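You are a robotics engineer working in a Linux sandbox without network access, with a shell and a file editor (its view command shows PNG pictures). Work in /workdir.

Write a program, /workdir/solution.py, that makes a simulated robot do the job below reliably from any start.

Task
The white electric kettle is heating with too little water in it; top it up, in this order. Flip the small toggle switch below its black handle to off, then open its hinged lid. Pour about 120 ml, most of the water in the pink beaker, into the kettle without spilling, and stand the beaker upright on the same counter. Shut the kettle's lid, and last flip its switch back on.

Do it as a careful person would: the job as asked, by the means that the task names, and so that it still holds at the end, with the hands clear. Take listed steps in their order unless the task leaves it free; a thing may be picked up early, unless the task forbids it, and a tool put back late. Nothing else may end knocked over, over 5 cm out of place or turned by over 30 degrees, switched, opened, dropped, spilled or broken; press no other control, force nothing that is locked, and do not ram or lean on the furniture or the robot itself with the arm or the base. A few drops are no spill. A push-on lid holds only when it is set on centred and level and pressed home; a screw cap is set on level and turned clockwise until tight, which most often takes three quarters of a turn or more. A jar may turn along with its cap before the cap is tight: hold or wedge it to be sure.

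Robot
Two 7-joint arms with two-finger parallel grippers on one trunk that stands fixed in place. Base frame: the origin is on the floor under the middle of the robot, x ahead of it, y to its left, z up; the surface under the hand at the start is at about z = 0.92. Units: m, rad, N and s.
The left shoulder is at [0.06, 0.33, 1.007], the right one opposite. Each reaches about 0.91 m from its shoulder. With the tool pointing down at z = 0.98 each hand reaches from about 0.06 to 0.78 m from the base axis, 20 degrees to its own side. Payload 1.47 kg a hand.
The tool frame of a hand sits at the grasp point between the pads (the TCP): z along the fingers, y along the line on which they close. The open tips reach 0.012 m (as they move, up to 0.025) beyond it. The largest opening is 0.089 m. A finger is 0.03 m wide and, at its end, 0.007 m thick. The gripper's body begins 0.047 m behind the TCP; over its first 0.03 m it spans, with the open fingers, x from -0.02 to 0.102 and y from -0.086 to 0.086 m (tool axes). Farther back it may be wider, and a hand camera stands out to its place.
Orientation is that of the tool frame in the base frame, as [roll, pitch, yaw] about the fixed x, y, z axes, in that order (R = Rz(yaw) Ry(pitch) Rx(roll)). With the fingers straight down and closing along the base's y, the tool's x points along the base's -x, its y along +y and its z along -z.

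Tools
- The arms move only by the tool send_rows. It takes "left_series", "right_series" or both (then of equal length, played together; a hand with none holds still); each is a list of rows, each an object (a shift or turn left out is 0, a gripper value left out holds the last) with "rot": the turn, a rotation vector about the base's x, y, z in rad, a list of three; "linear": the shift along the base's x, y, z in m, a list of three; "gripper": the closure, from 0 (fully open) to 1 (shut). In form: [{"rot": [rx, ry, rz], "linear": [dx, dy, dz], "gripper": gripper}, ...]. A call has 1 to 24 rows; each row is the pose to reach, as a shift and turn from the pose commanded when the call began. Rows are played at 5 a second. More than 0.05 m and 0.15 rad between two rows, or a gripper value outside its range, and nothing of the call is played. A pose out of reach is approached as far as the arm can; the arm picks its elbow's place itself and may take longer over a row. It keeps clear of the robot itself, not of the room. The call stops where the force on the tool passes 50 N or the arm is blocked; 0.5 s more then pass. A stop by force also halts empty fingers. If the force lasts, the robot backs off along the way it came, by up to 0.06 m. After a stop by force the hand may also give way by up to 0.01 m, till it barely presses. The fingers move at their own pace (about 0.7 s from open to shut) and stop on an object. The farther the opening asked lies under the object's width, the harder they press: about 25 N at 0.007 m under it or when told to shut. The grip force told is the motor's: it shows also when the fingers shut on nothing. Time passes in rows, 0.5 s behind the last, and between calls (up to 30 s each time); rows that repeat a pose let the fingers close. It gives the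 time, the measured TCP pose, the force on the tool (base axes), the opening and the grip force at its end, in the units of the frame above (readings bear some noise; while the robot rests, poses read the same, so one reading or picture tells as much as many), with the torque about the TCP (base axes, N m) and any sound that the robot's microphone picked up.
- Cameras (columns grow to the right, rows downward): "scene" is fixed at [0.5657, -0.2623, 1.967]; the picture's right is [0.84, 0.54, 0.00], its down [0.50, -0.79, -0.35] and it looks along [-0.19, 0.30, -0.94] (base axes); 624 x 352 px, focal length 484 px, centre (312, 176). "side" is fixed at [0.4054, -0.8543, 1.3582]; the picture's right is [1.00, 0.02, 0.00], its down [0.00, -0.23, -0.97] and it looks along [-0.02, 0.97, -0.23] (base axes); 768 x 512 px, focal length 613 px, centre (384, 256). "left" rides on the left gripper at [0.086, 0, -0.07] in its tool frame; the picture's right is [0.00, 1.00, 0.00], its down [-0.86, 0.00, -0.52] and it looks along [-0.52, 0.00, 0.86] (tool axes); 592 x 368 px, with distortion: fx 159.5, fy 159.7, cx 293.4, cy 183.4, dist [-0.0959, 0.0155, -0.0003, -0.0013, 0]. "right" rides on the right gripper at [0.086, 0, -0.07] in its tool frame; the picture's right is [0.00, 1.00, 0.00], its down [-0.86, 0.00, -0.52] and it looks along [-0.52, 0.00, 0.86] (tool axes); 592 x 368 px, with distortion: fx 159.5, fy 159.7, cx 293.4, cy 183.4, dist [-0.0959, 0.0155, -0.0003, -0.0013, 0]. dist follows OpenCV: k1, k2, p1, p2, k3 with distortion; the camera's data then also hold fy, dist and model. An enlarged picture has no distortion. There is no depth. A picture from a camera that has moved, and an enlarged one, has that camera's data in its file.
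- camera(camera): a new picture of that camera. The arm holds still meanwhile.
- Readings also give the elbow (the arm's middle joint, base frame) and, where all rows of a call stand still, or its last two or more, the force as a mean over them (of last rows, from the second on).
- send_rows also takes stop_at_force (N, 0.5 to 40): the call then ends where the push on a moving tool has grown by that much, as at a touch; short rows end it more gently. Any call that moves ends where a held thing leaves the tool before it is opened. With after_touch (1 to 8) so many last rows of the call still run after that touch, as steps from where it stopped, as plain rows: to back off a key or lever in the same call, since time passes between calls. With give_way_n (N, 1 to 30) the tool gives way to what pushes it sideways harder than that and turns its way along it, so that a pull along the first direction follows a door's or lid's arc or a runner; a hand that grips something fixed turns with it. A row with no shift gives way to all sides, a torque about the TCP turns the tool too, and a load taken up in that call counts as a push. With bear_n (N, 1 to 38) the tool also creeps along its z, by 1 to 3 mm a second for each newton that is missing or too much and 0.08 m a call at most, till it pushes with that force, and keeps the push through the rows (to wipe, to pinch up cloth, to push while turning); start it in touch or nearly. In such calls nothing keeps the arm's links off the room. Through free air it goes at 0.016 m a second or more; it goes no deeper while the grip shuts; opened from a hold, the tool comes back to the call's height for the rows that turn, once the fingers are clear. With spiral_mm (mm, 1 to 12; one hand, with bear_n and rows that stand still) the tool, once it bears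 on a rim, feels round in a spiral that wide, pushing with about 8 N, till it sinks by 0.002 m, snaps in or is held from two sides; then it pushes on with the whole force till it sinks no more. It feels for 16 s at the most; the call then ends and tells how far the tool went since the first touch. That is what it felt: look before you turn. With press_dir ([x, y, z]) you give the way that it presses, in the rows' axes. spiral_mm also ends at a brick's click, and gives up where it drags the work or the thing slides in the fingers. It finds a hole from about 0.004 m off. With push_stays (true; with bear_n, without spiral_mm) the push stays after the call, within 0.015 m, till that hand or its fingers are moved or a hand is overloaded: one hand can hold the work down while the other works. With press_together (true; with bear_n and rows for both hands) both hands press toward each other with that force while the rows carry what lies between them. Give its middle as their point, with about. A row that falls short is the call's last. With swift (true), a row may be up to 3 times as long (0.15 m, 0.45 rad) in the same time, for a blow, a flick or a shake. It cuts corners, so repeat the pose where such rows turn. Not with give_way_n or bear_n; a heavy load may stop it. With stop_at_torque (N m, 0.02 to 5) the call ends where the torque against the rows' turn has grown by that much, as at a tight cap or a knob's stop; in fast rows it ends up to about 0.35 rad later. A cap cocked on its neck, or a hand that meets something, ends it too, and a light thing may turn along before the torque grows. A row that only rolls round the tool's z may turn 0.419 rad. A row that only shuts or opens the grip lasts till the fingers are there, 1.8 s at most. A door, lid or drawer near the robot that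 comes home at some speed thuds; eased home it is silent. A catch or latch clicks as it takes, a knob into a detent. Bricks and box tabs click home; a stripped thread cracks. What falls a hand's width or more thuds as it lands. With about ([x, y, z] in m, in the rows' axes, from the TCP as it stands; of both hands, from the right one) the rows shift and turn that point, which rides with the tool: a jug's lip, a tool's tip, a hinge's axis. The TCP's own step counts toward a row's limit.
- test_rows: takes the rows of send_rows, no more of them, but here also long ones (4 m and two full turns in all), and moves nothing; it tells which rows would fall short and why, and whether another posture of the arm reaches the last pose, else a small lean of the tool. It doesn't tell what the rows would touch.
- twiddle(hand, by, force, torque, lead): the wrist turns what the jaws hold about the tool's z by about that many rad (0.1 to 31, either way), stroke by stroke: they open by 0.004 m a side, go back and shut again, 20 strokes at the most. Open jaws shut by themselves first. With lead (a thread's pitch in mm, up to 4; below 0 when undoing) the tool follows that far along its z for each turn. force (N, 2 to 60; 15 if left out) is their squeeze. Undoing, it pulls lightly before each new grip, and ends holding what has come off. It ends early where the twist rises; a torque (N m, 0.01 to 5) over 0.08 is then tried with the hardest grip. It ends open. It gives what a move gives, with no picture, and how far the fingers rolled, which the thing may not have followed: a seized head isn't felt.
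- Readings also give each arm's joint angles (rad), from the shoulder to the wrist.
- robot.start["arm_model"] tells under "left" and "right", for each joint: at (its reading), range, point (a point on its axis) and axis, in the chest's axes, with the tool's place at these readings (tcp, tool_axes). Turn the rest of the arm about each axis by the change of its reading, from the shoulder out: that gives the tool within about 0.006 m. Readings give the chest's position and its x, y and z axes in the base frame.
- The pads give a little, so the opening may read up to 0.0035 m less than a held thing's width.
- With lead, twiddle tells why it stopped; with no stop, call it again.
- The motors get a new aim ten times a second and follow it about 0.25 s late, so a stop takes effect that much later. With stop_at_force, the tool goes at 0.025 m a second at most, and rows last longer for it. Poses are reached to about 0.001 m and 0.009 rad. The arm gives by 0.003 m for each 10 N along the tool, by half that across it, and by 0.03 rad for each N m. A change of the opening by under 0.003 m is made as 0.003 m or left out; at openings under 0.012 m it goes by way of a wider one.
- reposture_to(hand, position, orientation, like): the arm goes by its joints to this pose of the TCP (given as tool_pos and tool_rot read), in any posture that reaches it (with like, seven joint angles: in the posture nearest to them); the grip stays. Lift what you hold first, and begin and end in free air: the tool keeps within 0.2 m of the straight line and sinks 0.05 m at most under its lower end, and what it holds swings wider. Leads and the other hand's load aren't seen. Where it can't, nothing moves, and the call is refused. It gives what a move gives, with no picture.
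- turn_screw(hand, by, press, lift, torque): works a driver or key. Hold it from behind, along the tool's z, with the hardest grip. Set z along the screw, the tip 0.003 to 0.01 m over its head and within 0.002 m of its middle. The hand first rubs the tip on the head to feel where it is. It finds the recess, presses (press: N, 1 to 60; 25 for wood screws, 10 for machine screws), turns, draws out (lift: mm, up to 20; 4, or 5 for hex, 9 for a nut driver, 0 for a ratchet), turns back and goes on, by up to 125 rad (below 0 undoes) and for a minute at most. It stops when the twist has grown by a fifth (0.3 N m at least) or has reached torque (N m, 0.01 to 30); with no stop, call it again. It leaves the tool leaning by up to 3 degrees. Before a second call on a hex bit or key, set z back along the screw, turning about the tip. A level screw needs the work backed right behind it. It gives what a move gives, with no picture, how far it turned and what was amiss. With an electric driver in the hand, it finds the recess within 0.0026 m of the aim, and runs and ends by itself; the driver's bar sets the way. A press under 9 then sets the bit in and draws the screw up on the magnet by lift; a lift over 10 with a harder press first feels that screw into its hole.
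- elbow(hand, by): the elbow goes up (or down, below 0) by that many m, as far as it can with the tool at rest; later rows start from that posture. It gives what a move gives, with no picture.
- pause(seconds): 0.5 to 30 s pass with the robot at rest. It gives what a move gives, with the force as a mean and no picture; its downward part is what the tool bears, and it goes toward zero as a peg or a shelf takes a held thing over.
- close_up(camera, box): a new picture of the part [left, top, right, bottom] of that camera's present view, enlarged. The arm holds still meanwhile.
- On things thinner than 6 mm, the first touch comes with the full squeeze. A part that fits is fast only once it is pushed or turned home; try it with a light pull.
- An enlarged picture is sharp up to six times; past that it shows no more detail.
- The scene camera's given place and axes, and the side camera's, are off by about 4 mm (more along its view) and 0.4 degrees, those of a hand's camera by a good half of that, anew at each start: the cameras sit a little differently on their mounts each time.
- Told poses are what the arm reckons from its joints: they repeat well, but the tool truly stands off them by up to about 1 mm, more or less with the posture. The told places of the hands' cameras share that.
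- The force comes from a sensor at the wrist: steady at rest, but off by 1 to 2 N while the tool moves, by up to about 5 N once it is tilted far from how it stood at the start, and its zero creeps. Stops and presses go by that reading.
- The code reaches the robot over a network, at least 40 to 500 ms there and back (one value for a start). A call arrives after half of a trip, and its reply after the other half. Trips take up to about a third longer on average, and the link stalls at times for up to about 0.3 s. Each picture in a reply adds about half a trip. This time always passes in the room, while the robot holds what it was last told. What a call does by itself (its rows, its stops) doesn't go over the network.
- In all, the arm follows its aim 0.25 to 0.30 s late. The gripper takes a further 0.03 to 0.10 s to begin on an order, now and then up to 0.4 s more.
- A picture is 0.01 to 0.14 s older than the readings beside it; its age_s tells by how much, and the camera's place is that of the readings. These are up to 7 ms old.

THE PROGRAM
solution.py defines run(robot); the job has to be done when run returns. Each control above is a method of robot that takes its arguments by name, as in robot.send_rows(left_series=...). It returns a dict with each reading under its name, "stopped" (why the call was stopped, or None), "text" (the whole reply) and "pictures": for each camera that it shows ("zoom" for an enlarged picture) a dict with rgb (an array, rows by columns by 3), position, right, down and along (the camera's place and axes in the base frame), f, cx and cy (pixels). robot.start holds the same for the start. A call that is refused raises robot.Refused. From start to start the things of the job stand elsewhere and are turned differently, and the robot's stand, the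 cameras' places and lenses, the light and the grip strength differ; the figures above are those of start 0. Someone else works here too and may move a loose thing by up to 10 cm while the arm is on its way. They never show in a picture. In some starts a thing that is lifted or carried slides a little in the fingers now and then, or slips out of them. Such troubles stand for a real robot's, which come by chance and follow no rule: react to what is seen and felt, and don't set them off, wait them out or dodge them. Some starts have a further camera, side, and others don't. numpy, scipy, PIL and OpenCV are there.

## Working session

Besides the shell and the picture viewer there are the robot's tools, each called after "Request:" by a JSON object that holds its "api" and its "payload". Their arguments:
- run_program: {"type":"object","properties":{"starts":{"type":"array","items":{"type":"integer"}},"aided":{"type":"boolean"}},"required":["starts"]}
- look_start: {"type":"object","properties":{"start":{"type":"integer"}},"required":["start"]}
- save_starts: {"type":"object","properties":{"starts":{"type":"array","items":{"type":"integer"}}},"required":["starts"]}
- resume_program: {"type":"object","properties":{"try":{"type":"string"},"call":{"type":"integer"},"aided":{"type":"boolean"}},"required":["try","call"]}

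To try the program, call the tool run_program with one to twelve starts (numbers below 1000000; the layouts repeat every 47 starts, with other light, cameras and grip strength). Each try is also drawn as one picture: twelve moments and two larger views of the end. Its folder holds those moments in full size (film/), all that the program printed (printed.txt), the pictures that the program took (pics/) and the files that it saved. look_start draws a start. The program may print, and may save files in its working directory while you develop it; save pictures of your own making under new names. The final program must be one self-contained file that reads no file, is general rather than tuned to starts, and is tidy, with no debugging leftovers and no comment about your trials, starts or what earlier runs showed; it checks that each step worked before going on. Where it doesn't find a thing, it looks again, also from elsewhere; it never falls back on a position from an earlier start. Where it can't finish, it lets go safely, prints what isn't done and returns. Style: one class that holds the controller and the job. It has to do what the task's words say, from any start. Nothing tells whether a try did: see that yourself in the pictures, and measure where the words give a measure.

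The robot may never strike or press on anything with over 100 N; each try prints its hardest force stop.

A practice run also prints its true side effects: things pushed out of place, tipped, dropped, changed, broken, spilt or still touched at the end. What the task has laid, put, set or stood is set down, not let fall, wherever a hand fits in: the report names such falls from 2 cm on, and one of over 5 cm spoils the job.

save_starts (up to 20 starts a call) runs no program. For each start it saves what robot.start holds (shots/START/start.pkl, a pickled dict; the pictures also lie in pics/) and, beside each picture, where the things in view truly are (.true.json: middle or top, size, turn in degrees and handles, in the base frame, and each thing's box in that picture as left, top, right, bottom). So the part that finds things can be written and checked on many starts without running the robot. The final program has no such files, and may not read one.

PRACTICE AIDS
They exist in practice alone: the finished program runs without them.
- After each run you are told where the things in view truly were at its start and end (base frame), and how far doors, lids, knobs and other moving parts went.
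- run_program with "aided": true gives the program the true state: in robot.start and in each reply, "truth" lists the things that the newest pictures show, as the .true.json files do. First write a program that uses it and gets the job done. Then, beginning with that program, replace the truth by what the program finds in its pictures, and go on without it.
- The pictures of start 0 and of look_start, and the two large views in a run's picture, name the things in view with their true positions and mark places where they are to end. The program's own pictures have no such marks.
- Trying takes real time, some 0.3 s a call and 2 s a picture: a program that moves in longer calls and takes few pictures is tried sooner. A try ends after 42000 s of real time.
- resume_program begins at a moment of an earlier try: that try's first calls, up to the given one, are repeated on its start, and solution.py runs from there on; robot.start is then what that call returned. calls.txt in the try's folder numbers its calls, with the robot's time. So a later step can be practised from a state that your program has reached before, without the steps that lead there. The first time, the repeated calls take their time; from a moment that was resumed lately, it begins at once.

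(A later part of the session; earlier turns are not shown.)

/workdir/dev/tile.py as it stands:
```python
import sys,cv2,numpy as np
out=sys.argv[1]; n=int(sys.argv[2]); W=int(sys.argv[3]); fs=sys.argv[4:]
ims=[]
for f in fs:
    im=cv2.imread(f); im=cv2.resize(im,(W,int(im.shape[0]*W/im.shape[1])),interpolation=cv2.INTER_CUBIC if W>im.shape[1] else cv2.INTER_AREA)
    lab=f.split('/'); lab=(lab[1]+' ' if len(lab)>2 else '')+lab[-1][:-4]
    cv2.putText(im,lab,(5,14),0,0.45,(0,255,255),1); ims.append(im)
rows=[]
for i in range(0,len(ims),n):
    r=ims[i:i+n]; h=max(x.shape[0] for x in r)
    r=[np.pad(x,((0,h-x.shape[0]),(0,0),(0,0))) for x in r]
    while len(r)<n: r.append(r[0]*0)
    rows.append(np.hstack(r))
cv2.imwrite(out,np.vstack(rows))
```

Request:
{"api": "run_program", "payload": {"starts": [8,23524,71137,118749,166361,213973]}}

```text
start 8: the simulator could not run this start; take another

start 23524: the program ran to its end; ended at 213 s after 115 calls; force stops 0; side effects: none; picture: runs/026_start23524/film.png
truly, at the start (base frame, m): electric kettle switch middle [0.614, 0.013, 0.949], turned to 14.0 degrees (shut 0.0, open 14.0); electric kettle lid middle [0.711, 0.065, 1.135], turned to -0.0 degrees (shut 0.0, open 82.0); pink plastic beaker middle [0.447, -0.12, 0.968], turned -61.0 degrees; electric kettle middle [0.71, 0.037, 1.034], turned -90.0 degrees; street counter top [0.45, 0.2, 0.92], turned 90.0 degrees; bread roll middle [0.446, 0.168, 0.944]; bread roll middle [0.451, 0.095, 0.944]
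truly, at the end (base frame, m): electric kettle switch middle [0.615, 0.015, 0.949], turned to 14.0 degrees (shut 0.0, open 14.0); electric kettle lid middle [0.711, 0.067, 1.135], turned to -0.0 degrees (shut 0.0, open 82.0); pink plastic beaker middle [0.44, -0.122, 0.968], turned -63.0 degrees; electric kettle middle [0.71, 0.039, 1.034], turned -90.0 degrees; street counter top [0.45, 0.2, 0.92], turned 90.0 degrees
truly, parts that move: electric kettle switch turns from 0 (shut) to 14 (open) degrees: 14 at the start, -0 to 14 on the way, 14 at the end; electric kettle lid turns from 0 (shut) to 82 (open) degrees: -0 at the start, -0 to 82 on the way, -0 at the end; sandwich press switch turns from -7 (shut) to 7 (open) degrees: -7 at the start, -7 to -7 on the way, -7 at the end; third street counter drawer slides from 0 (shut) to 370 (open) mm: 0 at the start, 0 to 0 on the way, 0 at the end; coffee maker switch turns from 0 (shut) to 44 (open) degrees: -0 at the start, -0 to -0 on the way, -0 at the end; sandwich press lid turns from 0 (shut) to 100 (open) degrees: -0 at the start, -0 to -0 on the way, -0 at the end; lowest louvre of the street window turns from 0 (shut) to 70 (open) degrees: 35 at the start, 35 to 35 on the way, 35 at the end; second louvre of the street window turns from 0 (shut) to 70 (open) degrees: 35 at the start, 35 to 35 on the way, 35 at the end
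Done: 126 ml poured.

start 71137: the program ran to its end; ended at 290 s after 152 calls; force stops 0; side effects: none; picture: runs/026_start71137/film.png
truly, at the start (base frame, m): electric kettle switch middle [0.614, -0.037, 0.949], turned to 14.0 degrees (shut 0.0, open 14.0); electric kettle lid middle [0.711, 0.015, 1.135], turned to -0.0 degrees (shut 0.0, open 82.0); pink plastic beaker middle [0.422, -0.183, 0.968], turned 151.0 degrees; electric kettle middle [0.71, -0.013, 1.034], turned -90.0 degrees; street counter top [0.45, 0.15, 0.92], turned 90.0 degrees; bread roll middle [0.446, 0.118, 0.944]; bread roll middle [0.451, 0.045, 0.944]; enamel plate middle [0.45, 0.08, 0.929], turned 90.0 degrees
truly, at the end (base frame, m): electric kettle switch middle [0.617, -0.042, 0.949], turned to 14.0 degrees (shut 0.0, open 14.0); electric kettle lid middle [0.711, 0.014, 1.135], turned to -0.0 degrees (shut 0.0, open 82.0); pink plastic beaker middle [0.43, -0.174, 0.968], turned 153.0 degrees; electric kettle middle [0.711, -0.014, 1.034], turned -87.0 degrees; street counter top [0.45, 0.15, 0.92], turned 90.0 degrees
truly, parts that move: electric kettle switch turns from 0 (shut) to 14 (open) degrees: 14 at the start, -0 to 14 on the way, 14 at the end; electric kettle lid turns from 0 (shut) to 82 (open) degrees: -0 at the start, -0 to 81.8 on the way, -0 at the end; lowest louvre of the street window turns from 0 (shut) to 70 (open) degrees: 35 at the start, 35 to 35 on the way, 35 at the end; second louvre of the street window turns from 0 (shut) to 70 (open) degrees: 35 at the start, 35 to 35 on the way, 35 at the end; coffee maker switch turns from 0 (shut) to 44 (open) degrees: -0 at the start, -0 to -0 on the way, -0 at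 the end; third street counter drawer slides from 0 (shut) to 370 (open) mm: 0 at the start, 0 to 0 on the way, 0 at the end; sandwich press switch turns from -7 (shut) to 7 (open) degrees: -7 at the start, -7 to -7 on the way, -7 at the end; sandwich press lid turns from 0 (shut) to 100 (open) degrees: -0 at the start, -0 to -0 on the way, -0 at the end
Done: 125 ml poured.

start 118749: the program ran to its end; ended at 270 s after 113 calls; force stops 0; side effects: none; picture: runs/026_start118749/film.png
truly, at the start (base frame, m): electric kettle switch middle [0.614, 0.013, 0.949], turned to 14.0 degrees (shut 0.0, open 14.0); electric kettle lid middle [0.711, 0.065, 1.135], turned to -0.0 degrees (shut 0.0, open 82.0); pink plastic beaker middle [0.519, -0.219, 0.968], turned -7.0 degrees; electric kettle middle [0.71, 0.037, 1.034], turned -90.0 degrees; street counter top [0.45, 0.2, 0.92], turned 90.0 degrees; bread roll middle [0.446, 0.168, 0.944]; bread roll middle [0.451, 0.095, 0.944]; enamel plate middle [0.45, 0.13, 0.929], turned 90.0 degrees
truly, at the end (base frame, m): electric kettle switch middle [0.617, 0.01, 0.949], turned to 14.0 degrees (shut 0.0, open 14.0); electric kettle lid middle [0.711, 0.064, 1.135], turned to -0.0 degrees (shut 0.0, open 82.0); pink plastic beaker middle [0.487, -0.215, 0.968], turned -20.0 degrees; electric kettle middle [0.712, 0.036, 1.034], turned -88.0 degrees; street counter top [0.45, 0.2, 0.92], turned 90.0 degrees
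truly, parts that move: electric kettle switch turns from 0 (shut) to 14 (open) degrees: 14 at the start, -0 to 14 on the way, 14 at the end; electric kettle lid turns from 0 (shut) to 82 (open) degrees: -0 at the start, -0 to 81.8 on the way, -0 at the end; lowest louvre of the street window turns from 0 (shut) to 70 (open) degrees: 35 at the start, 35 to 35 on the way, 35 at the end; second louvre of the street window turns from 0 (shut) to 70 (open) degrees: 35 at the start, 35 to 35 on the way, 35 at the end; sandwich press switch turns from -7 (shut) to 7 (open) degrees: -7 at the start, -7 to -7 on the way, -7 at the end; coffee maker switch turns from 0 (shut) to 44 (open) degrees: -0 at the start, -0 to -0 on the way, -0 at the end; third street counter drawer slides from 0 (shut) to 370 (open) mm: 0 at the start, 0 to 0 on the way, 0 at the end; sandwich press lid turns from 0 (shut) to 100 (open) degrees: -0 at the start, -0 to -0 on the way, -0 at the end
Done: 119 ml poured.

start 166361: the program ran to its end; ended at 235 s after 110 calls; force stops 0; side effects: none; picture: runs/026_start166361/film.png
truly, at the start (base frame, m): electric kettle switch middle [0.614, -0.037, 0.949], turned to 14.0 degrees (shut 0.0, open 14.0); electric kettle lid middle [0.711, 0.015, 1.135], turned to -0.0 degrees (shut 0.0, open 82.0); pink plastic beaker middle [0.518, -0.327, 0.968], turned -15.0 degrees; electric kettle middle [0.71, -0.013, 1.034], turned -90.0 degrees; street counter top [0.45, 0.15, 0.92], turned 90.0 degrees; bread roll middle [0.446, 0.118, 0.944]; bread roll middle [0.451, 0.045, 0.944]; enamel plate middle [0.45, 0.08, 0.929], turned 90.0 degrees
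truly, at the end (base frame, m): electric kettle switch middle [0.615, -0.04, 0.949], turned to 14.0 degrees (shut 0.0, open 14.0); electric kettle lid middle [0.71, 0.014, 1.135], turned to -0.0 degrees (shut 0.0, open 82.0); pink plastic beaker middle [0.489, -0.318, 0.968], turned -15.0 degrees; electric kettle middle [0.71, -0.014, 1.034], turned -88.0 degrees; street counter top [0.45, 0.15, 0.92], turned 90.0 degrees
truly, parts that move: electric kettle switch turns from 0 (shut) to 14 (open) degrees: 14 at the start, 0 to 14 on the way, 14 at the end; electric kettle lid turns from 0 (shut) to 82 (open) degrees: -0 at the start, -0 to 82 on the way, -0 at the end; sandwich press switch turns from -7 (shut) to 7 (open) degrees: -7 at the start, -7 to -7 on the way, -7 at the end; lowest louvre of the street window turns from 0 (shut) to 70 (open) degrees: 35 at the start, 35 to 35 on the way, 35 at the end; second louvre of the street window turns from 0 (shut) to 70 (open) degrees: 35 at the start, 35 to 35 on the way, 35 at the end; coffee maker switch turns from 0 (shut) to 44 (open) degrees: -0 at the start, -0 to -0 on the way, -0 at the end; third street counter drawer slides from 0 (shut) to 370 (open) mm: 0 at the start, 0 to 0 on the way, 0 at the end; sandwich press lid turns from 0 (shut) to 100 (open) degrees: -0 at the start, -0 to -0 on the way, -0 at the end
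Done: 125 ml poured.

start 213973: the program ran to its end; ended at 231 s after 115 calls; force stops 0; side effects: none; picture: runs/026_start213973/film.png
truly, at the start (base frame, m): electric kettle switch middle [0.564, -0.037, 0.949], turned to 14.0 degrees (shut 0.0, open 14.0); electric kettle lid middle [0.661, 0.015, 1.135], turned to -0.0 degrees (shut 0.0, open 82.0); pink plastic beaker middle [0.373, -0.345, 0.968], turned 10.0 degrees; electric kettle middle [0.66, -0.013, 1.034], turned -90.0 degrees; street counter top [0.4, 0.15, 0.92], turned 90.0 degrees; bread roll middle [0.396, 0.118, 0.944]; bread roll middle [0.401, 0.045, 0.944]; enamel plate middle [0.4, 0.08, 0.929], turned 90.0 degrees
truly, at the end (base frame, m): electric kettle switch middle [0.57, -0.046, 0.949], turned to 14.0 degrees (shut 0.0, open 14.0); electric kettle lid middle [0.663, 0.012, 1.135], turned to -0.0 degrees (shut 0.0, open 82.0); pink plastic beaker middle [0.381, -0.344, 0.968], turned 10.0 degrees; electric kettle middle [0.664, -0.016, 1.034], turned -86.0 degrees; street counter top [0.4, 0.15, 0.92], turned 90.0 degrees
truly, parts that move: electric kettle switch turns from 0 (shut) to 14 (open) degrees: 14 at the start, -0 to 14 on the way, 14 at the end; electric kettle lid turns from 0 (shut) to 82 (open) degrees: -0 at the start, -0 to 82 on the way, -0 at the end; sandwich press switch turns from -7 (shut) to 7 (open) degrees: -7 at the start, -7 to -7 on the way, -7 at the end; lowest louvre of the street window turns from 0 (shut) to 70 (open) degrees: 35 at the start, 35 to 35 on the way, 35 at the end; coffee maker switch turns from 0 (shut) to 44 (open) degrees: -0 at the start, -0 to -0 on the way, -0 at the end; third street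 counter drawer slides from 0 (shut) to 370 (open) mm: 0 at the start, 0 to 0 on the way, 0 at the end; sandwich press lid turns from 0 (shut) to 100 (open) degrees: -0 at the start, -0 to -0 on the way, -0 at the end; street window lever turns from 0 (shut) to 70 (open) degrees: 35 at the start, 35 to 35 on the way, 35 at the end
Done: 120 ml poured.
```

```bash
cd /workdir && cmp solution.py dev/final_a.py && echo same && ls runs | tail -8 && cat runs/026_start71137/printed.txt; wc -l runs/026_start71137/calls.txt; cut -c1-150 runs/026_start71137/calls.txt | head -170
```

```text
same
024_start945
025_start8153
025_start8953
026_start118749
026_start166361
026_start213973
026_start23524
026_start71137
Done: 125 ml poured.
152 runs/026_start71137/calls.txt
1 3.6 s reposture_to
2 3.7 s camera
3 7.0 s reposture_to
4 9.3 s reposture_to
5 9.4 s close_up
6 10.9 s reposture_to
7 11.0 s close_up
8 11.4 s camera
9 14.5 s reposture_to
10 14.7 s camera
11 14.9 s camera
12 16.4 s send_rows
13 19.1 s send_rows
14 21.0 s send_rows
15 22.0 s send_rows
16 24.7 s send_rows
17 26.7 s send_rows
18 29.4 s send_rows
19 32.1 s reposture_to
20 32.2 s close_up
21 33.9 s reposture_to
22 36.3 s send_rows
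23 39.2 s reposture_to
24 40.4 s send_rows
25 44.2 s send_rows
26 46.0 s send_rows
27 48.3 s reposture_to
28 51.0 s send_rows
29 54.0 s send_rows
30 55.9 s send_rows
31 56.9 s send_rows
32 60.8 s send_rows
33 62.0 s send_rows
34 63.3 s send_rows
35 65.1 s send_rows
36 68.8 s send_rows
37 70.5 s send_rows
38 72.9 s send_rows
39 75.2 s reposture_to
40 78.2 s reposture_to
41 80.6 s reposture_to
42 80.7 s close_up
43 83.1 s reposture_to
44 83.4 s camera
45 83.6 s camera
46 88.0 s send_rows
47 91.8 s reposture_to
48 93.6 s reposture_to
49 93.8 s close_up
50 95.7 s send_rows
51 95.8 s close_up
52 97.8 s send_rows
53 97.9 s close_up
54 99.9 s send_rows
55 101.7 s send_rows
56 101.9 s close_up
57 102.2 s close_up
58 102.4 s close_up
59 102.7 s close_up
60 103.0 s close_up
61 108.5 s send_rows
62 110.7 s pause
63 110.8 s close_up
64 111.9 s send_rows
65 116.2 s send_rows
66 116.3 s close_up
67 118.1 s send_rows
68 123.2 s send_rows
69 125.1 s send_rows
70 127.5 s send_rows
71 129.8 s reposture_to
72 131.9 s reposture_to
73 132.0 s camera
74 132.2 s camera
75 138.1 s reposture_to
76 139.9 s reposture_to
77 140.0 s close_up
78 141.9 s send_rows
79 142.1 s close_up
80 143.8 s send_rows
81 144.0 s close_up
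82 145.9 s send_rows
83 148.3 s send_rows
84 148.4 s close_up
85 153.7 s send_rows
86 155.9 s pause
87 156.0 s close_up
88 159.0 s send_rows
89 161.1 s pause
90 161.2 s close_up
91 162.4 s send_rows
92 167.8 s send_rows
93 172.8 s send_rows
94 175.0 s pause
95 175.1 s close_up
96 178.0 s send_rows
97 182.2 s send_rows
98 182.3 s close_up
99 182.5 s close_up
100 184.5 s send_rows
101 190.1 s send_rows
102 191.9 s send_rows
103 194.4 s send_rows
104 196.4 s reposture_to
105 199.2 s reposture_to
106 199.3 s camera
107 202.3 s reposture_to
108 204.4 s reposture_to
109 206.4 s send_rows
110 210.0 s send_rows
111 211.9 s send_rows
112 217.4 s send_rows
113 219.6 s send_rows
114 221.8 s send_rows
115 223.9 s send_rows
116 225.2 s send_rows
117 226.0 s send_rows
118 228.6 s send_rows
119 230.9 s reposture_to
120 232.6 s reposture_to
121 235.0 s reposture_to
122 237.4 s reposture_to
123 237.6 s close_up
124 240.1 s reposture_to
125 240.4 s camera
126 243.4 s reposture_to
127 245.4 s reposture_to
128 245.5 s camera
129 245.8 s camera
130 247.3 s send_rows
131 250.1 s send_rows
132 252.0 s send_rows
133 254.6 s send_rows
134 257.3 s send_rows
135 260.7 s send_rows
136 261.5 s send_rows
137 264.0 s reposture_to
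138 264.2 s close_up
139 266.9 s reposture_to
140 267.2 s camera
141 271.0 s reposture_to
142 271.2 s camera
143 271.4 s camera
144 272.9 s send_rows
145 276.6 s send_rows
146 278.2 s send_rows
147 280.9 s send_rows
148 282.5 s send_rows
149 285.1 s send_rows
150 288.2 s reposture_to
151 288.4 s close_up
152 290.0 s reposture_to
```

View /workdir/runs/026_start71137/film.png

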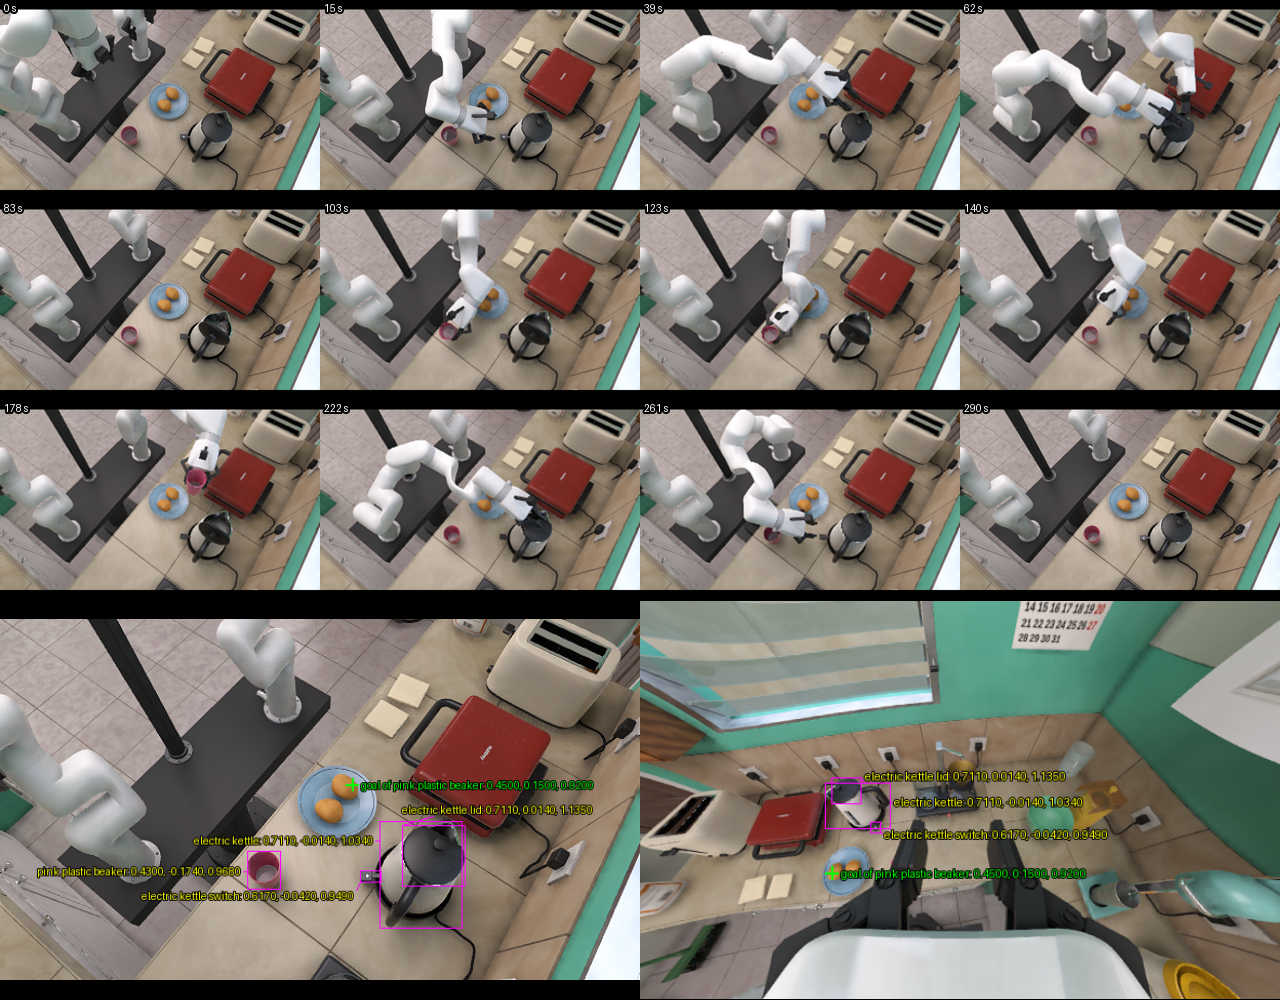

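```bash
cd /workdir && ls runs/026_start71137 runs/026_start71137/pics | head -100; wc -l src/*.py
```

```text
runs/026_start71137:
calls.txt
film
film.png
pics
printed.txt
solution.py

runs/026_start71137/pics:
000_left.json
000_left.png
000_right.json
000_right.png
000_scene.json
000_scene.png
000_side.json
000_side.png
002_scene.json
002_scene.png
006_zoom.json
006_zoom.png
008_zoom.json
008_zoom.png
009_scene.json
009_scene.png
011_left.json
011_left.png
012_scene.json
012_scene.png
024_zoom.json
024_zoom.png
054_zoom.json
054_zoom.png
056_scene.json
056_scene.png
057_scene.json
057_scene.png
062_zoom.json
062_zoom.png
064_zoom.json
064_zoom.png
067_zoom.json
067_zoom.png
070_zoom.json
070_zoom.png
071_zoom.json
071_zoom.png
072_zoom.json
072_zoom.png
073_zoom.json
073_zoom.png
074_zoom.json
074_zoom.png
079_zoom.json
079_zoom.png
083_zoom.json
083_zoom.png
092_scene.json
092_scene.png
093_scene.json
093_scene.png
097_zoom.json
097_zoom.png
099_zoom.json
099_zoom.png
101_zoom.json
101_zoom.png
105_zoom.json
105_zoom.png
108_zoom.json
108_zoom.png
112_zoom.json
112_zoom.png
118_zoom.json
118_zoom.png
122_zoom.json
122_zoom.png
123_zoom.json
123_zoom.png
131_scene.json
131_scene.png
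151_zoom.json
151_zoom.png
153_scene.json
153_scene.png
156_left.json
156_left.png
157_scene.json
157_scene.png
167_zoom.json
167_zoom.png
169_scene.json
169_scene.png
171_left.json
171_left.png
172_scene.json
172_scene.png
181_zoom.json
181_zoom.png
   63 src/00_head.py
  168 src/10_robot.py
  249 src/20_model.py
  214 src/30_vision.py
  161 src/35_kettle.py
  113 src/40_paths.py
  363 src/50_job.py
 1331 total
```

```bash
cd /workdir && P=runs/026_start71137/pics && python dev/tile.py /tmp/t.png 4 400 $P/062_zoom.png $P/064_zoom.png $P/067_zoom.png $P/070_zoom.png $P/071_zoom.png $P/072_zoom.png $P/073_zoom.png $P/074_zoom.png $P/079_zoom.png $P/083_zoom.png $P/097_zoom.png $P/099_zoom.png $P/101_zoom.png $P/105_zoom.png $P/108_zoom.png $P/112_zoom.png $P/118_zoom.png $P/122_zoom.png $P/123_zoom.png; cat src/50_job.py
```

```text
    # ------------------------------------------------------------------ the switch

    def switch_ways(self, hand, on):
        """This hand's ways to flip the switch."""
        stances = itertools.product(np.radians([-28, -14, 0, 14, 28]), np.radians([30, 38]))
        options = [(bool(askew) + 0.5 * abs(askew), self.switch_path((askew, pitch), on), (askew, pitch))
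                   for askew, pitch in stances]
        balls = self.hand_balls(AJAR)

        def gap(_, trail):  # more room is kept from the beaker than from the fixed things
            tool, radii = self.body(hand, trail, balls)[1]
            to_cup = self.outside(np.linalg.norm((tool - self.cup)[..., :2], axis=-1) - CUP_R,
                                  tool[..., 2] - COUNTER - CUP_H)
            return min(self.clearance(hand, trail, balls).min() - 0.003, (to_cup - radii).min() - 0.02)

        return self.plan(hand, options, balls, gap, count=8)

    def flip(self, on):
        """Pinch the paddle and turn it about its pivot, until the lamp shows that it is flipped."""
        beyond = np.radians(2)
        for _ in range(8):
            if self.lit == on:
                return
            self.find_cup()
            costs = {hand: ways[0][0] for hand in HANDS if (ways := self.switch_ways(hand, on))}
            if not costs:
                self.shift_cup()
                continue
            hand = min(costs, key=costs.get)
            self.park(OTHER[hand])
            path = self.switch_path(self.begin(hand, partial(self.switch_ways, hand, on)), on)
            if not self.cup_stays(hand):
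                self.park(hand)
                continue
            self.move(hand, path[3], width=AJAR)
            if self.feel_to(hand, path[5]) and self.pinch(hand, PADDLE_GRIP):
                start, angle = self.pose(hand), (SWITCH_THROW + beyond) * (1 if on else -1)
                turns = np.linspace(0.1, 1, 10) * angle
                self.send(hand, [self.swing(start, *self.pivot[::2], turn) for turn in turns],
                          stop_at_force=35)
                beyond += np.radians(3)
            self.draw_off(hand, AJAR)
            self.inspect()
        if self.lit != on:
            raise self.Failed("the switch does not flip")

    # ------------------------------------------------------------------ the lid

    def to_knob(self):
        """Open the right hand's fingers round the knob; tell whether they got there."""
        order = -1 if self.lid_angle else 1
        options = []
        for yaw, pitch in itertools.product(np.radians([-10, 0, 10, 20]), np.radians([20, 25, 35])):
            path = self.lid_path(yaw, pitch)[::order]
            options.append((abs(yaw - 0.17) + 2 * abs(pitch - 0.44), path, path))
        balls, angles = self.hand_balls(AJAR, fingers=False), LID_ANGLES[::order]

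        def gap(_, trail):
            return self.clearance("right", trail, balls, lid_angles=angles).min()

        self.grip("right", AJAR)
        path = self.begin("right", partial(self.plan, "right", options, balls, gap))
        self.move("right", path[1])
        return self.feel_to("right", path[2])

    def over_spout(self):
        """Bring the left hand's shut fingers just over the tip of the spout; give their pose on it."""
        options = []
        for yaw, pitch in itertools.product(np.radians([-35, -45, -55]), np.radians([20, 30])):
            pose = self.spout_pose(yaw, pitch)
            options.append((0, [self.backed(pose, 0.05, 0.07), self.backed(pose, 0.05, 0.02), pose], pose))
        self.grip("left", 0.0)
        pose = self.begin("left", partial(self.plan, "left", options, self.hand_balls(0.0, fingers=False)))
        self.move("left", self.backed(pose, 0.05, 0.02), self.backed(pose, 0, 0.008), step=0.012)
        return pose

    def swing_lid(self, grip, first, last, step, **how):
        """Turn the held knob about the hinge between these angles from the pose grip."""
        angles = np.linspace(first, last, 1 + int(np.ceil(abs(last - first) / step)))
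        start, *rows = [self.swing(grip, *self.hinge, angle) for angle in angles]
        stopped = self.send("right", rows, start, **how)
        return not stopped and self.holds("right", KNOB_GRIP)

    def open_lid(self):
        """The left hand holds the kettle down while the right one pulls the lid out of its catch."""
        for push in 18, 26, 34:
            if self.lid_angle:
                return
            free = False
            if self.to_knob():
                aimed = self.pose("right")
                spout = self.over_spout()
                unloaded = self.force("left")
                self.press("left", push, rows=12, push_stays=True)
                if (self.force("left") - unloaded)[2] > 0.5 * push and self.pinch("right", KNOB_GRIP):
                    grip, idle = self.pose("right"), self.force("right")
                    off = grip[1][:, 1] * (1 - UP) * ((grip[0] - aimed[0]) @ grip[1][:, 1])
                    self.kettle, self.felt_off = self.kettle + off, self.felt_off + off
                    free = (self.swing_lid(grip, 0, 0.4, 0.025, stop_at_force=min(push + 5, 38))
                            and np.linalg.norm(self.force("right") - idle) < 9)
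                    if not free:
                        self.move("right", grip, step=0.004)
                        self.grip("right", AJAR)
                self.lift_off("left")
                self.move("left", self.backed(spout, 0.08, 0.05))
            if free:
                self.lid_angle = LID_OPEN
                self.swing_lid(grip, 0.4, LID_OPEN - 0.03, 0.07)
            self.draw_off("right", AJAR)
            self.inspect()
        if not self.lid_angle:
            raise self.Failed("the lid does not open")

    def shut_lid(self):
        """Lead the lid down by its knob and press it home, until its catch is heard."""
        clicks = self.clicks
        for _ in range(3):
            held = self.to_knob() and self.pinch("right", KNOB_GRIP)
            if held and self.lid_angle:
                held = self.swing_lid(self.pose("right"), 0, 0.04 - LID_OPEN, 0.06)
            if held:
                for push in 12, 20, 29, 38:
                    self.press("right", push)
                    if self.clicks > clicks:
                        break
                self.press("right", 8)
                self.grip("right", AJAR)
                self.lift_off("right")
            self.draw_off("right", AJAR)
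            self.inspect()
            if self.clicks > clicks and not self.lid_angle:
                return
        raise self.Failed("the lid does not click shut")

    # ------------------------------------------------------------------ the beaker

    def held_gap(self, hand, trail, in_hand):
        """Least free space along a trail with the beaker in the hand."""
        place, self.cup = self.cup, None
        balls = self.cup_balls(in_hand)
        over_counter = self.forward(hand, trail)[0][:, 2] > COUNTER + 0.11
        gaps = [self.clearance(hand, trail, self.hand_balls(SPAN if not over_counter.all() else 0.066)),
                self.clearance(hand, trail[over_counter], balls)]
        self.cup = place
        return min(gap.min(initial=1) for gap in gaps)

    def grip_ways(self, hand, onward):
        """Ways to grip the beaker from which one of onward(start, in_hand) can be followed."""
        shoulder = self.arms[hand]["points"][1]
        bearing = np.arctan2(*(self.cup - shoulder)[1::-1])
        options = []
        for askew, pitch in itertools.product(np.radians([-40, -20, 0, 20, 40, 60]), CUP_PITCHES):
            yaw = bearing + askew * np.sign(shoulder[1])
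            path = self.grip_path(yaw, pitch)
            options += [(cost, path + rest, (yaw, pitch, note))
                        for cost, rest, note in onward(path[-1], self.cup_in_hand(pitch))]

        def gap(note, trail):
            return min(self.clearance(hand, trail[:3], self.hand_balls(SPAN), mind_cup=False).min(),
                       self.held_gap(hand, trail[3:], self.cup_in_hand(note[1])))

        return self.plan(hand, options, None, gap, count=6)

    def take_cup(self, hand, onward):
        """Close in on the beaker, looking at each stop, and lift it. Give the way's note, or None."""
        self.grip(hand, SPAN)
        yaw, pitch, note = self.begin(hand, partial(self.grip_ways, hand, onward))
        for stop, leeway in enumerate([0.03, 0.015, 0.008]):
            place = self.standing_cup(self.look(hand, self.upright(self.cup, 0, -0.02)[0], 0.065))
            if place is None or np.linalg.norm(place - self.cup) > leeway:
                self.move(hand, *self.grip_path(yaw, pitch)[min(stop, 1)::-1], step=0.015)
                if place is None:
                    self.park(hand)
                return None
            self.cup = place
            goal = self.grip_path(yaw, pitch)[min(stop + 1, 2)]
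            if np.linalg.norm(goal[0] - self.pose(hand)[0]) > 0.002:
                self.move(hand, goal, step=0.015)
        self.holder, self.in_hand, self.grip_yaw = hand, self.cup_in_hand(pitch), yaw
        if not self.pinch(hand, CUP_GRIP):
            raise self.Dropped("the beaker is not between the fingers")
        self.carry(self.upright(self.cup, yaw, 0.06), step=0.012)
        self.check_cup()
        if self.sits_well():
            return note
        self.stand_cup(self.cup, yaw)
        return None

    def check_grip(self):
        if not self.holds(self.holder, CUP_GRIP):
            raise self.Dropped("the beaker slipped out of the fingers")

    def check_cup(self, calm=0.0):
        """See how the beaker sits in the hand and how much it holds, after calm seconds at rest."""
        if calm:
            self.call("pause", seconds=calm)
        self.check_grip()
        self.in_hand, self.contents = self.held_cup(self.holder, self.in_hand)
        position, rotation = self.pose(self.holder)
        if (position + rotation @ self.in_hand[0])[2] < COUNTER + CUP_H + 0.006:
            raise self.Dropped("the beaker has slid down onto the counter")

    def sits_well(self):
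        """Whether the beaker still sits deep and straight enough in the fingers to be poured from."""
        rim, axis = self.in_hand[0], self.in_hand[1][:, 2]
        return rim @ axis > 0.02 and axis @ self.cup_in_hand(np.mean(CUP_PITCHES))[1][:, 2] > np.cos(0.25)

    def carry(self, *poses, step=0.02):
        """Take the rim of the held beaker through these poses; begin anew if a slide stops that."""
        sat = self.in_hand
        try:
            self.move(self.holder, *[self.holding(pose, sat) for pose in poses], step=step, spin=0.07)
        except self.Failed:
            self.check_cup()
            if np.linalg.norm(self.in_hand[0] - sat[0]) < 0.005:
                raise
            self.carry(*poses, step=step)
        self.check_grip()

    def put_cup(self, places, look=True):
        """Stand the held beaker at one of these places, else where it came from."""
        hand, start = self.holder, self.pose(self.holder)
        ways = self.plan(hand, list(self.put_options(hand, places, start, self.in_hand)), None,
                         lambda _, trail: self.held_gap(hand, trail[:-2], self.in_hand), count=0)
        place, yaw = ways[0][1] if ways else (self.cup, self.grip_yaw)
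        self.carry(self.upright(place, yaw, 0.06))
        if look:
            self.check_cup()
        self.stand_cup(place, yaw)

    def stand_cup(self, place, yaw):
        """Lower the held beaker until it is felt to touch the counter, and let go of it."""
        self.carry(self.upright(place, yaw, 0.02), step=0.012)
        low = self.holding(self.upright(place, yaw, -0.01), self.in_hand)
        self.send(self.holder, self.blend(self.pose(self.holder), low, 24), stop_at_force=3.5)
        self.cup = place
        self.release()

    def release(self):
        hand, self.holder, self.in_hand = self.holder, None, None
        self.draw_off(hand, SPAN)

    def shift_cup(self):
        """Stand the beaker where it is off the switch and within the left hand's reach."""
        places = self.free_places(self.kettle)
        for hand in HANDS:
            if not places or hand == "right":
                self.park("left")
                places = self.free_places(self.kettle)
            onward = partial(self.put_options, hand, places[:2])
            if self.grip_ways(hand, onward):
                break
        else:
            raise self.Failed("the beaker can't be moved out of the way")
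        try:
            if self.take_cup(hand, onward):
                self.put_cup(places)
        except self.Dropped:
            self.release()

    # ------------------------------------------------------------------ the water

    def topped_up(self):
        """Whether enough is poured, or all that there was."""
        return self.poured > WANTED_ML - SHORT_ML or (self.poured > 0 and self.contents < 5)

    def tilt_for(self, kept):
        """The tilt at which so many ml stay in the beaker."""
        def excess(tilt):
            return self.volume(self.bore(0) * np.tan(tilt) - BRIM / np.cos(tilt), tilt) - kept
        if excess(0.1) < 0 or excess(MOST_TILT) > 0:
            return 0.1 if excess(0.1) < 0 else MOST_TILT
        return brentq(excess, 0.1, MOST_TILT)

    def pour(self, yaw, toward, tilt):
        """Tilt the beaker over the kettle in one brisk go, let it run, and right it again."""
        tilts = np.linspace(0, tilt, 1 + int(np.ceil(tilt / POUR_STEP)))
        tilts = [*tilts[1:], *[tilt] * POUR_HOLD, *np.linspace(tilt, 0, 13)[1:]]
        rows = [self.holding(self.pouring(yaw, toward, angle), self.in_hand) for angle in tilts]
        if self.send(self.holder, rows):
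            self.carry(self.pouring(yaw, toward, 0.0), step=0.01)

    def fill(self, yaw, toward):
        """Pour what is still wanted out of the held beaker, going by the level in it."""
        levels = [self.contents]
        for poses in ([self.upright(self.cup, self.grip_yaw, 0.16), self.waiting(yaw)],
                      [self.pouring(yaw, toward, 0.0)]):
            if self.sits_well():
                self.carry(*poses)
                self.check_cup(calm=1.5)
                levels.append(self.contents)
        before, lag = np.median(levels), 0.0
        for _ in range(3):
            if self.topped_up() or not self.sits_well():
                break
            tilt = min(self.tilt_for(before - WANTED_ML + self.poured) + lag, MOST_TILT)
            self.carry(self.pouring(yaw, toward, 0.0))
            self.pour(yaw, toward, tilt)
            self.check_cup(calm=1.5)
            self.poured += before - self.contents
            before, lag = self.contents, np.clip(tilt - self.tilt_for(self.contents), 0, 0.1)
        self.carry(self.waiting(yaw))

    def top_up(self):
        """Fetch the beaker, pour, and see that it stands on the counter again."""
        for _ in range(8):
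            for hand in HANDS:
                self.park(hand)
            self.find_cup()
            if self.topped_up():
                return
            places = self.free_places(self.cup)
            if not self.grip_ways("left", self.pour_options):
                self.shift_cup()
                continue
            try:
                stance = self.take_cup("left", self.pour_options)
                if stance:
                    self.fill(*stance)
                    self.put_cup(places)
            except self.Dropped:
                self.release()
        raise self.Failed(f"only {self.poured:.0f} ml are poured")

    # ------------------------------------------------------------------ the job

    def let_go(self):
        """After a failure: stand the beaker down, open the fingers and draw the hands off."""
        def attempt(step, *arguments):
            try:
                step(*arguments)
            except (self.Failed, self.robot.Refused) as why:
                print(f"While letting go: {why}.")

        if self.holder:
            attempt(self.put_cup, [], False)
        for hand in HANDS:
            if hand != self.holder:
                if 0.003 < self.width(hand) < 0.04:
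                    attempt(self.grip, hand, AJAR)
                if self.pose(hand)[0][2] < COUNTER + 0.33:
                    attempt(self.move, hand, self.backed(self.pose(hand), 0.06, 0.05))
                attempt(self.park, hand)

    def work(self):
        steps = [("find the kettle", self.find_kettle),
                 ("switch the kettle off", lambda: self.flip(on=False)),
                 ("open its lid", self.open_lid),
                 ("pour the water in and stand the beaker down", self.top_up),
                 ("shut the lid", self.shut_lid),
                 ("switch the kettle on", lambda: self.flip(on=True))]
        for done, (_, step) in enumerate(steps):
            try:
                step()
            except (self.Failed, self.robot.Refused) as why:
                self.let_go()
                print(f"Stopped because {why}. Not done: {'; '.join(name for name, _ in steps[done:])}.")
                return
        print(f"Done: {self.poured:.0f} ml poured.")


def run(robot):
    KettleJob(robot).work()
```

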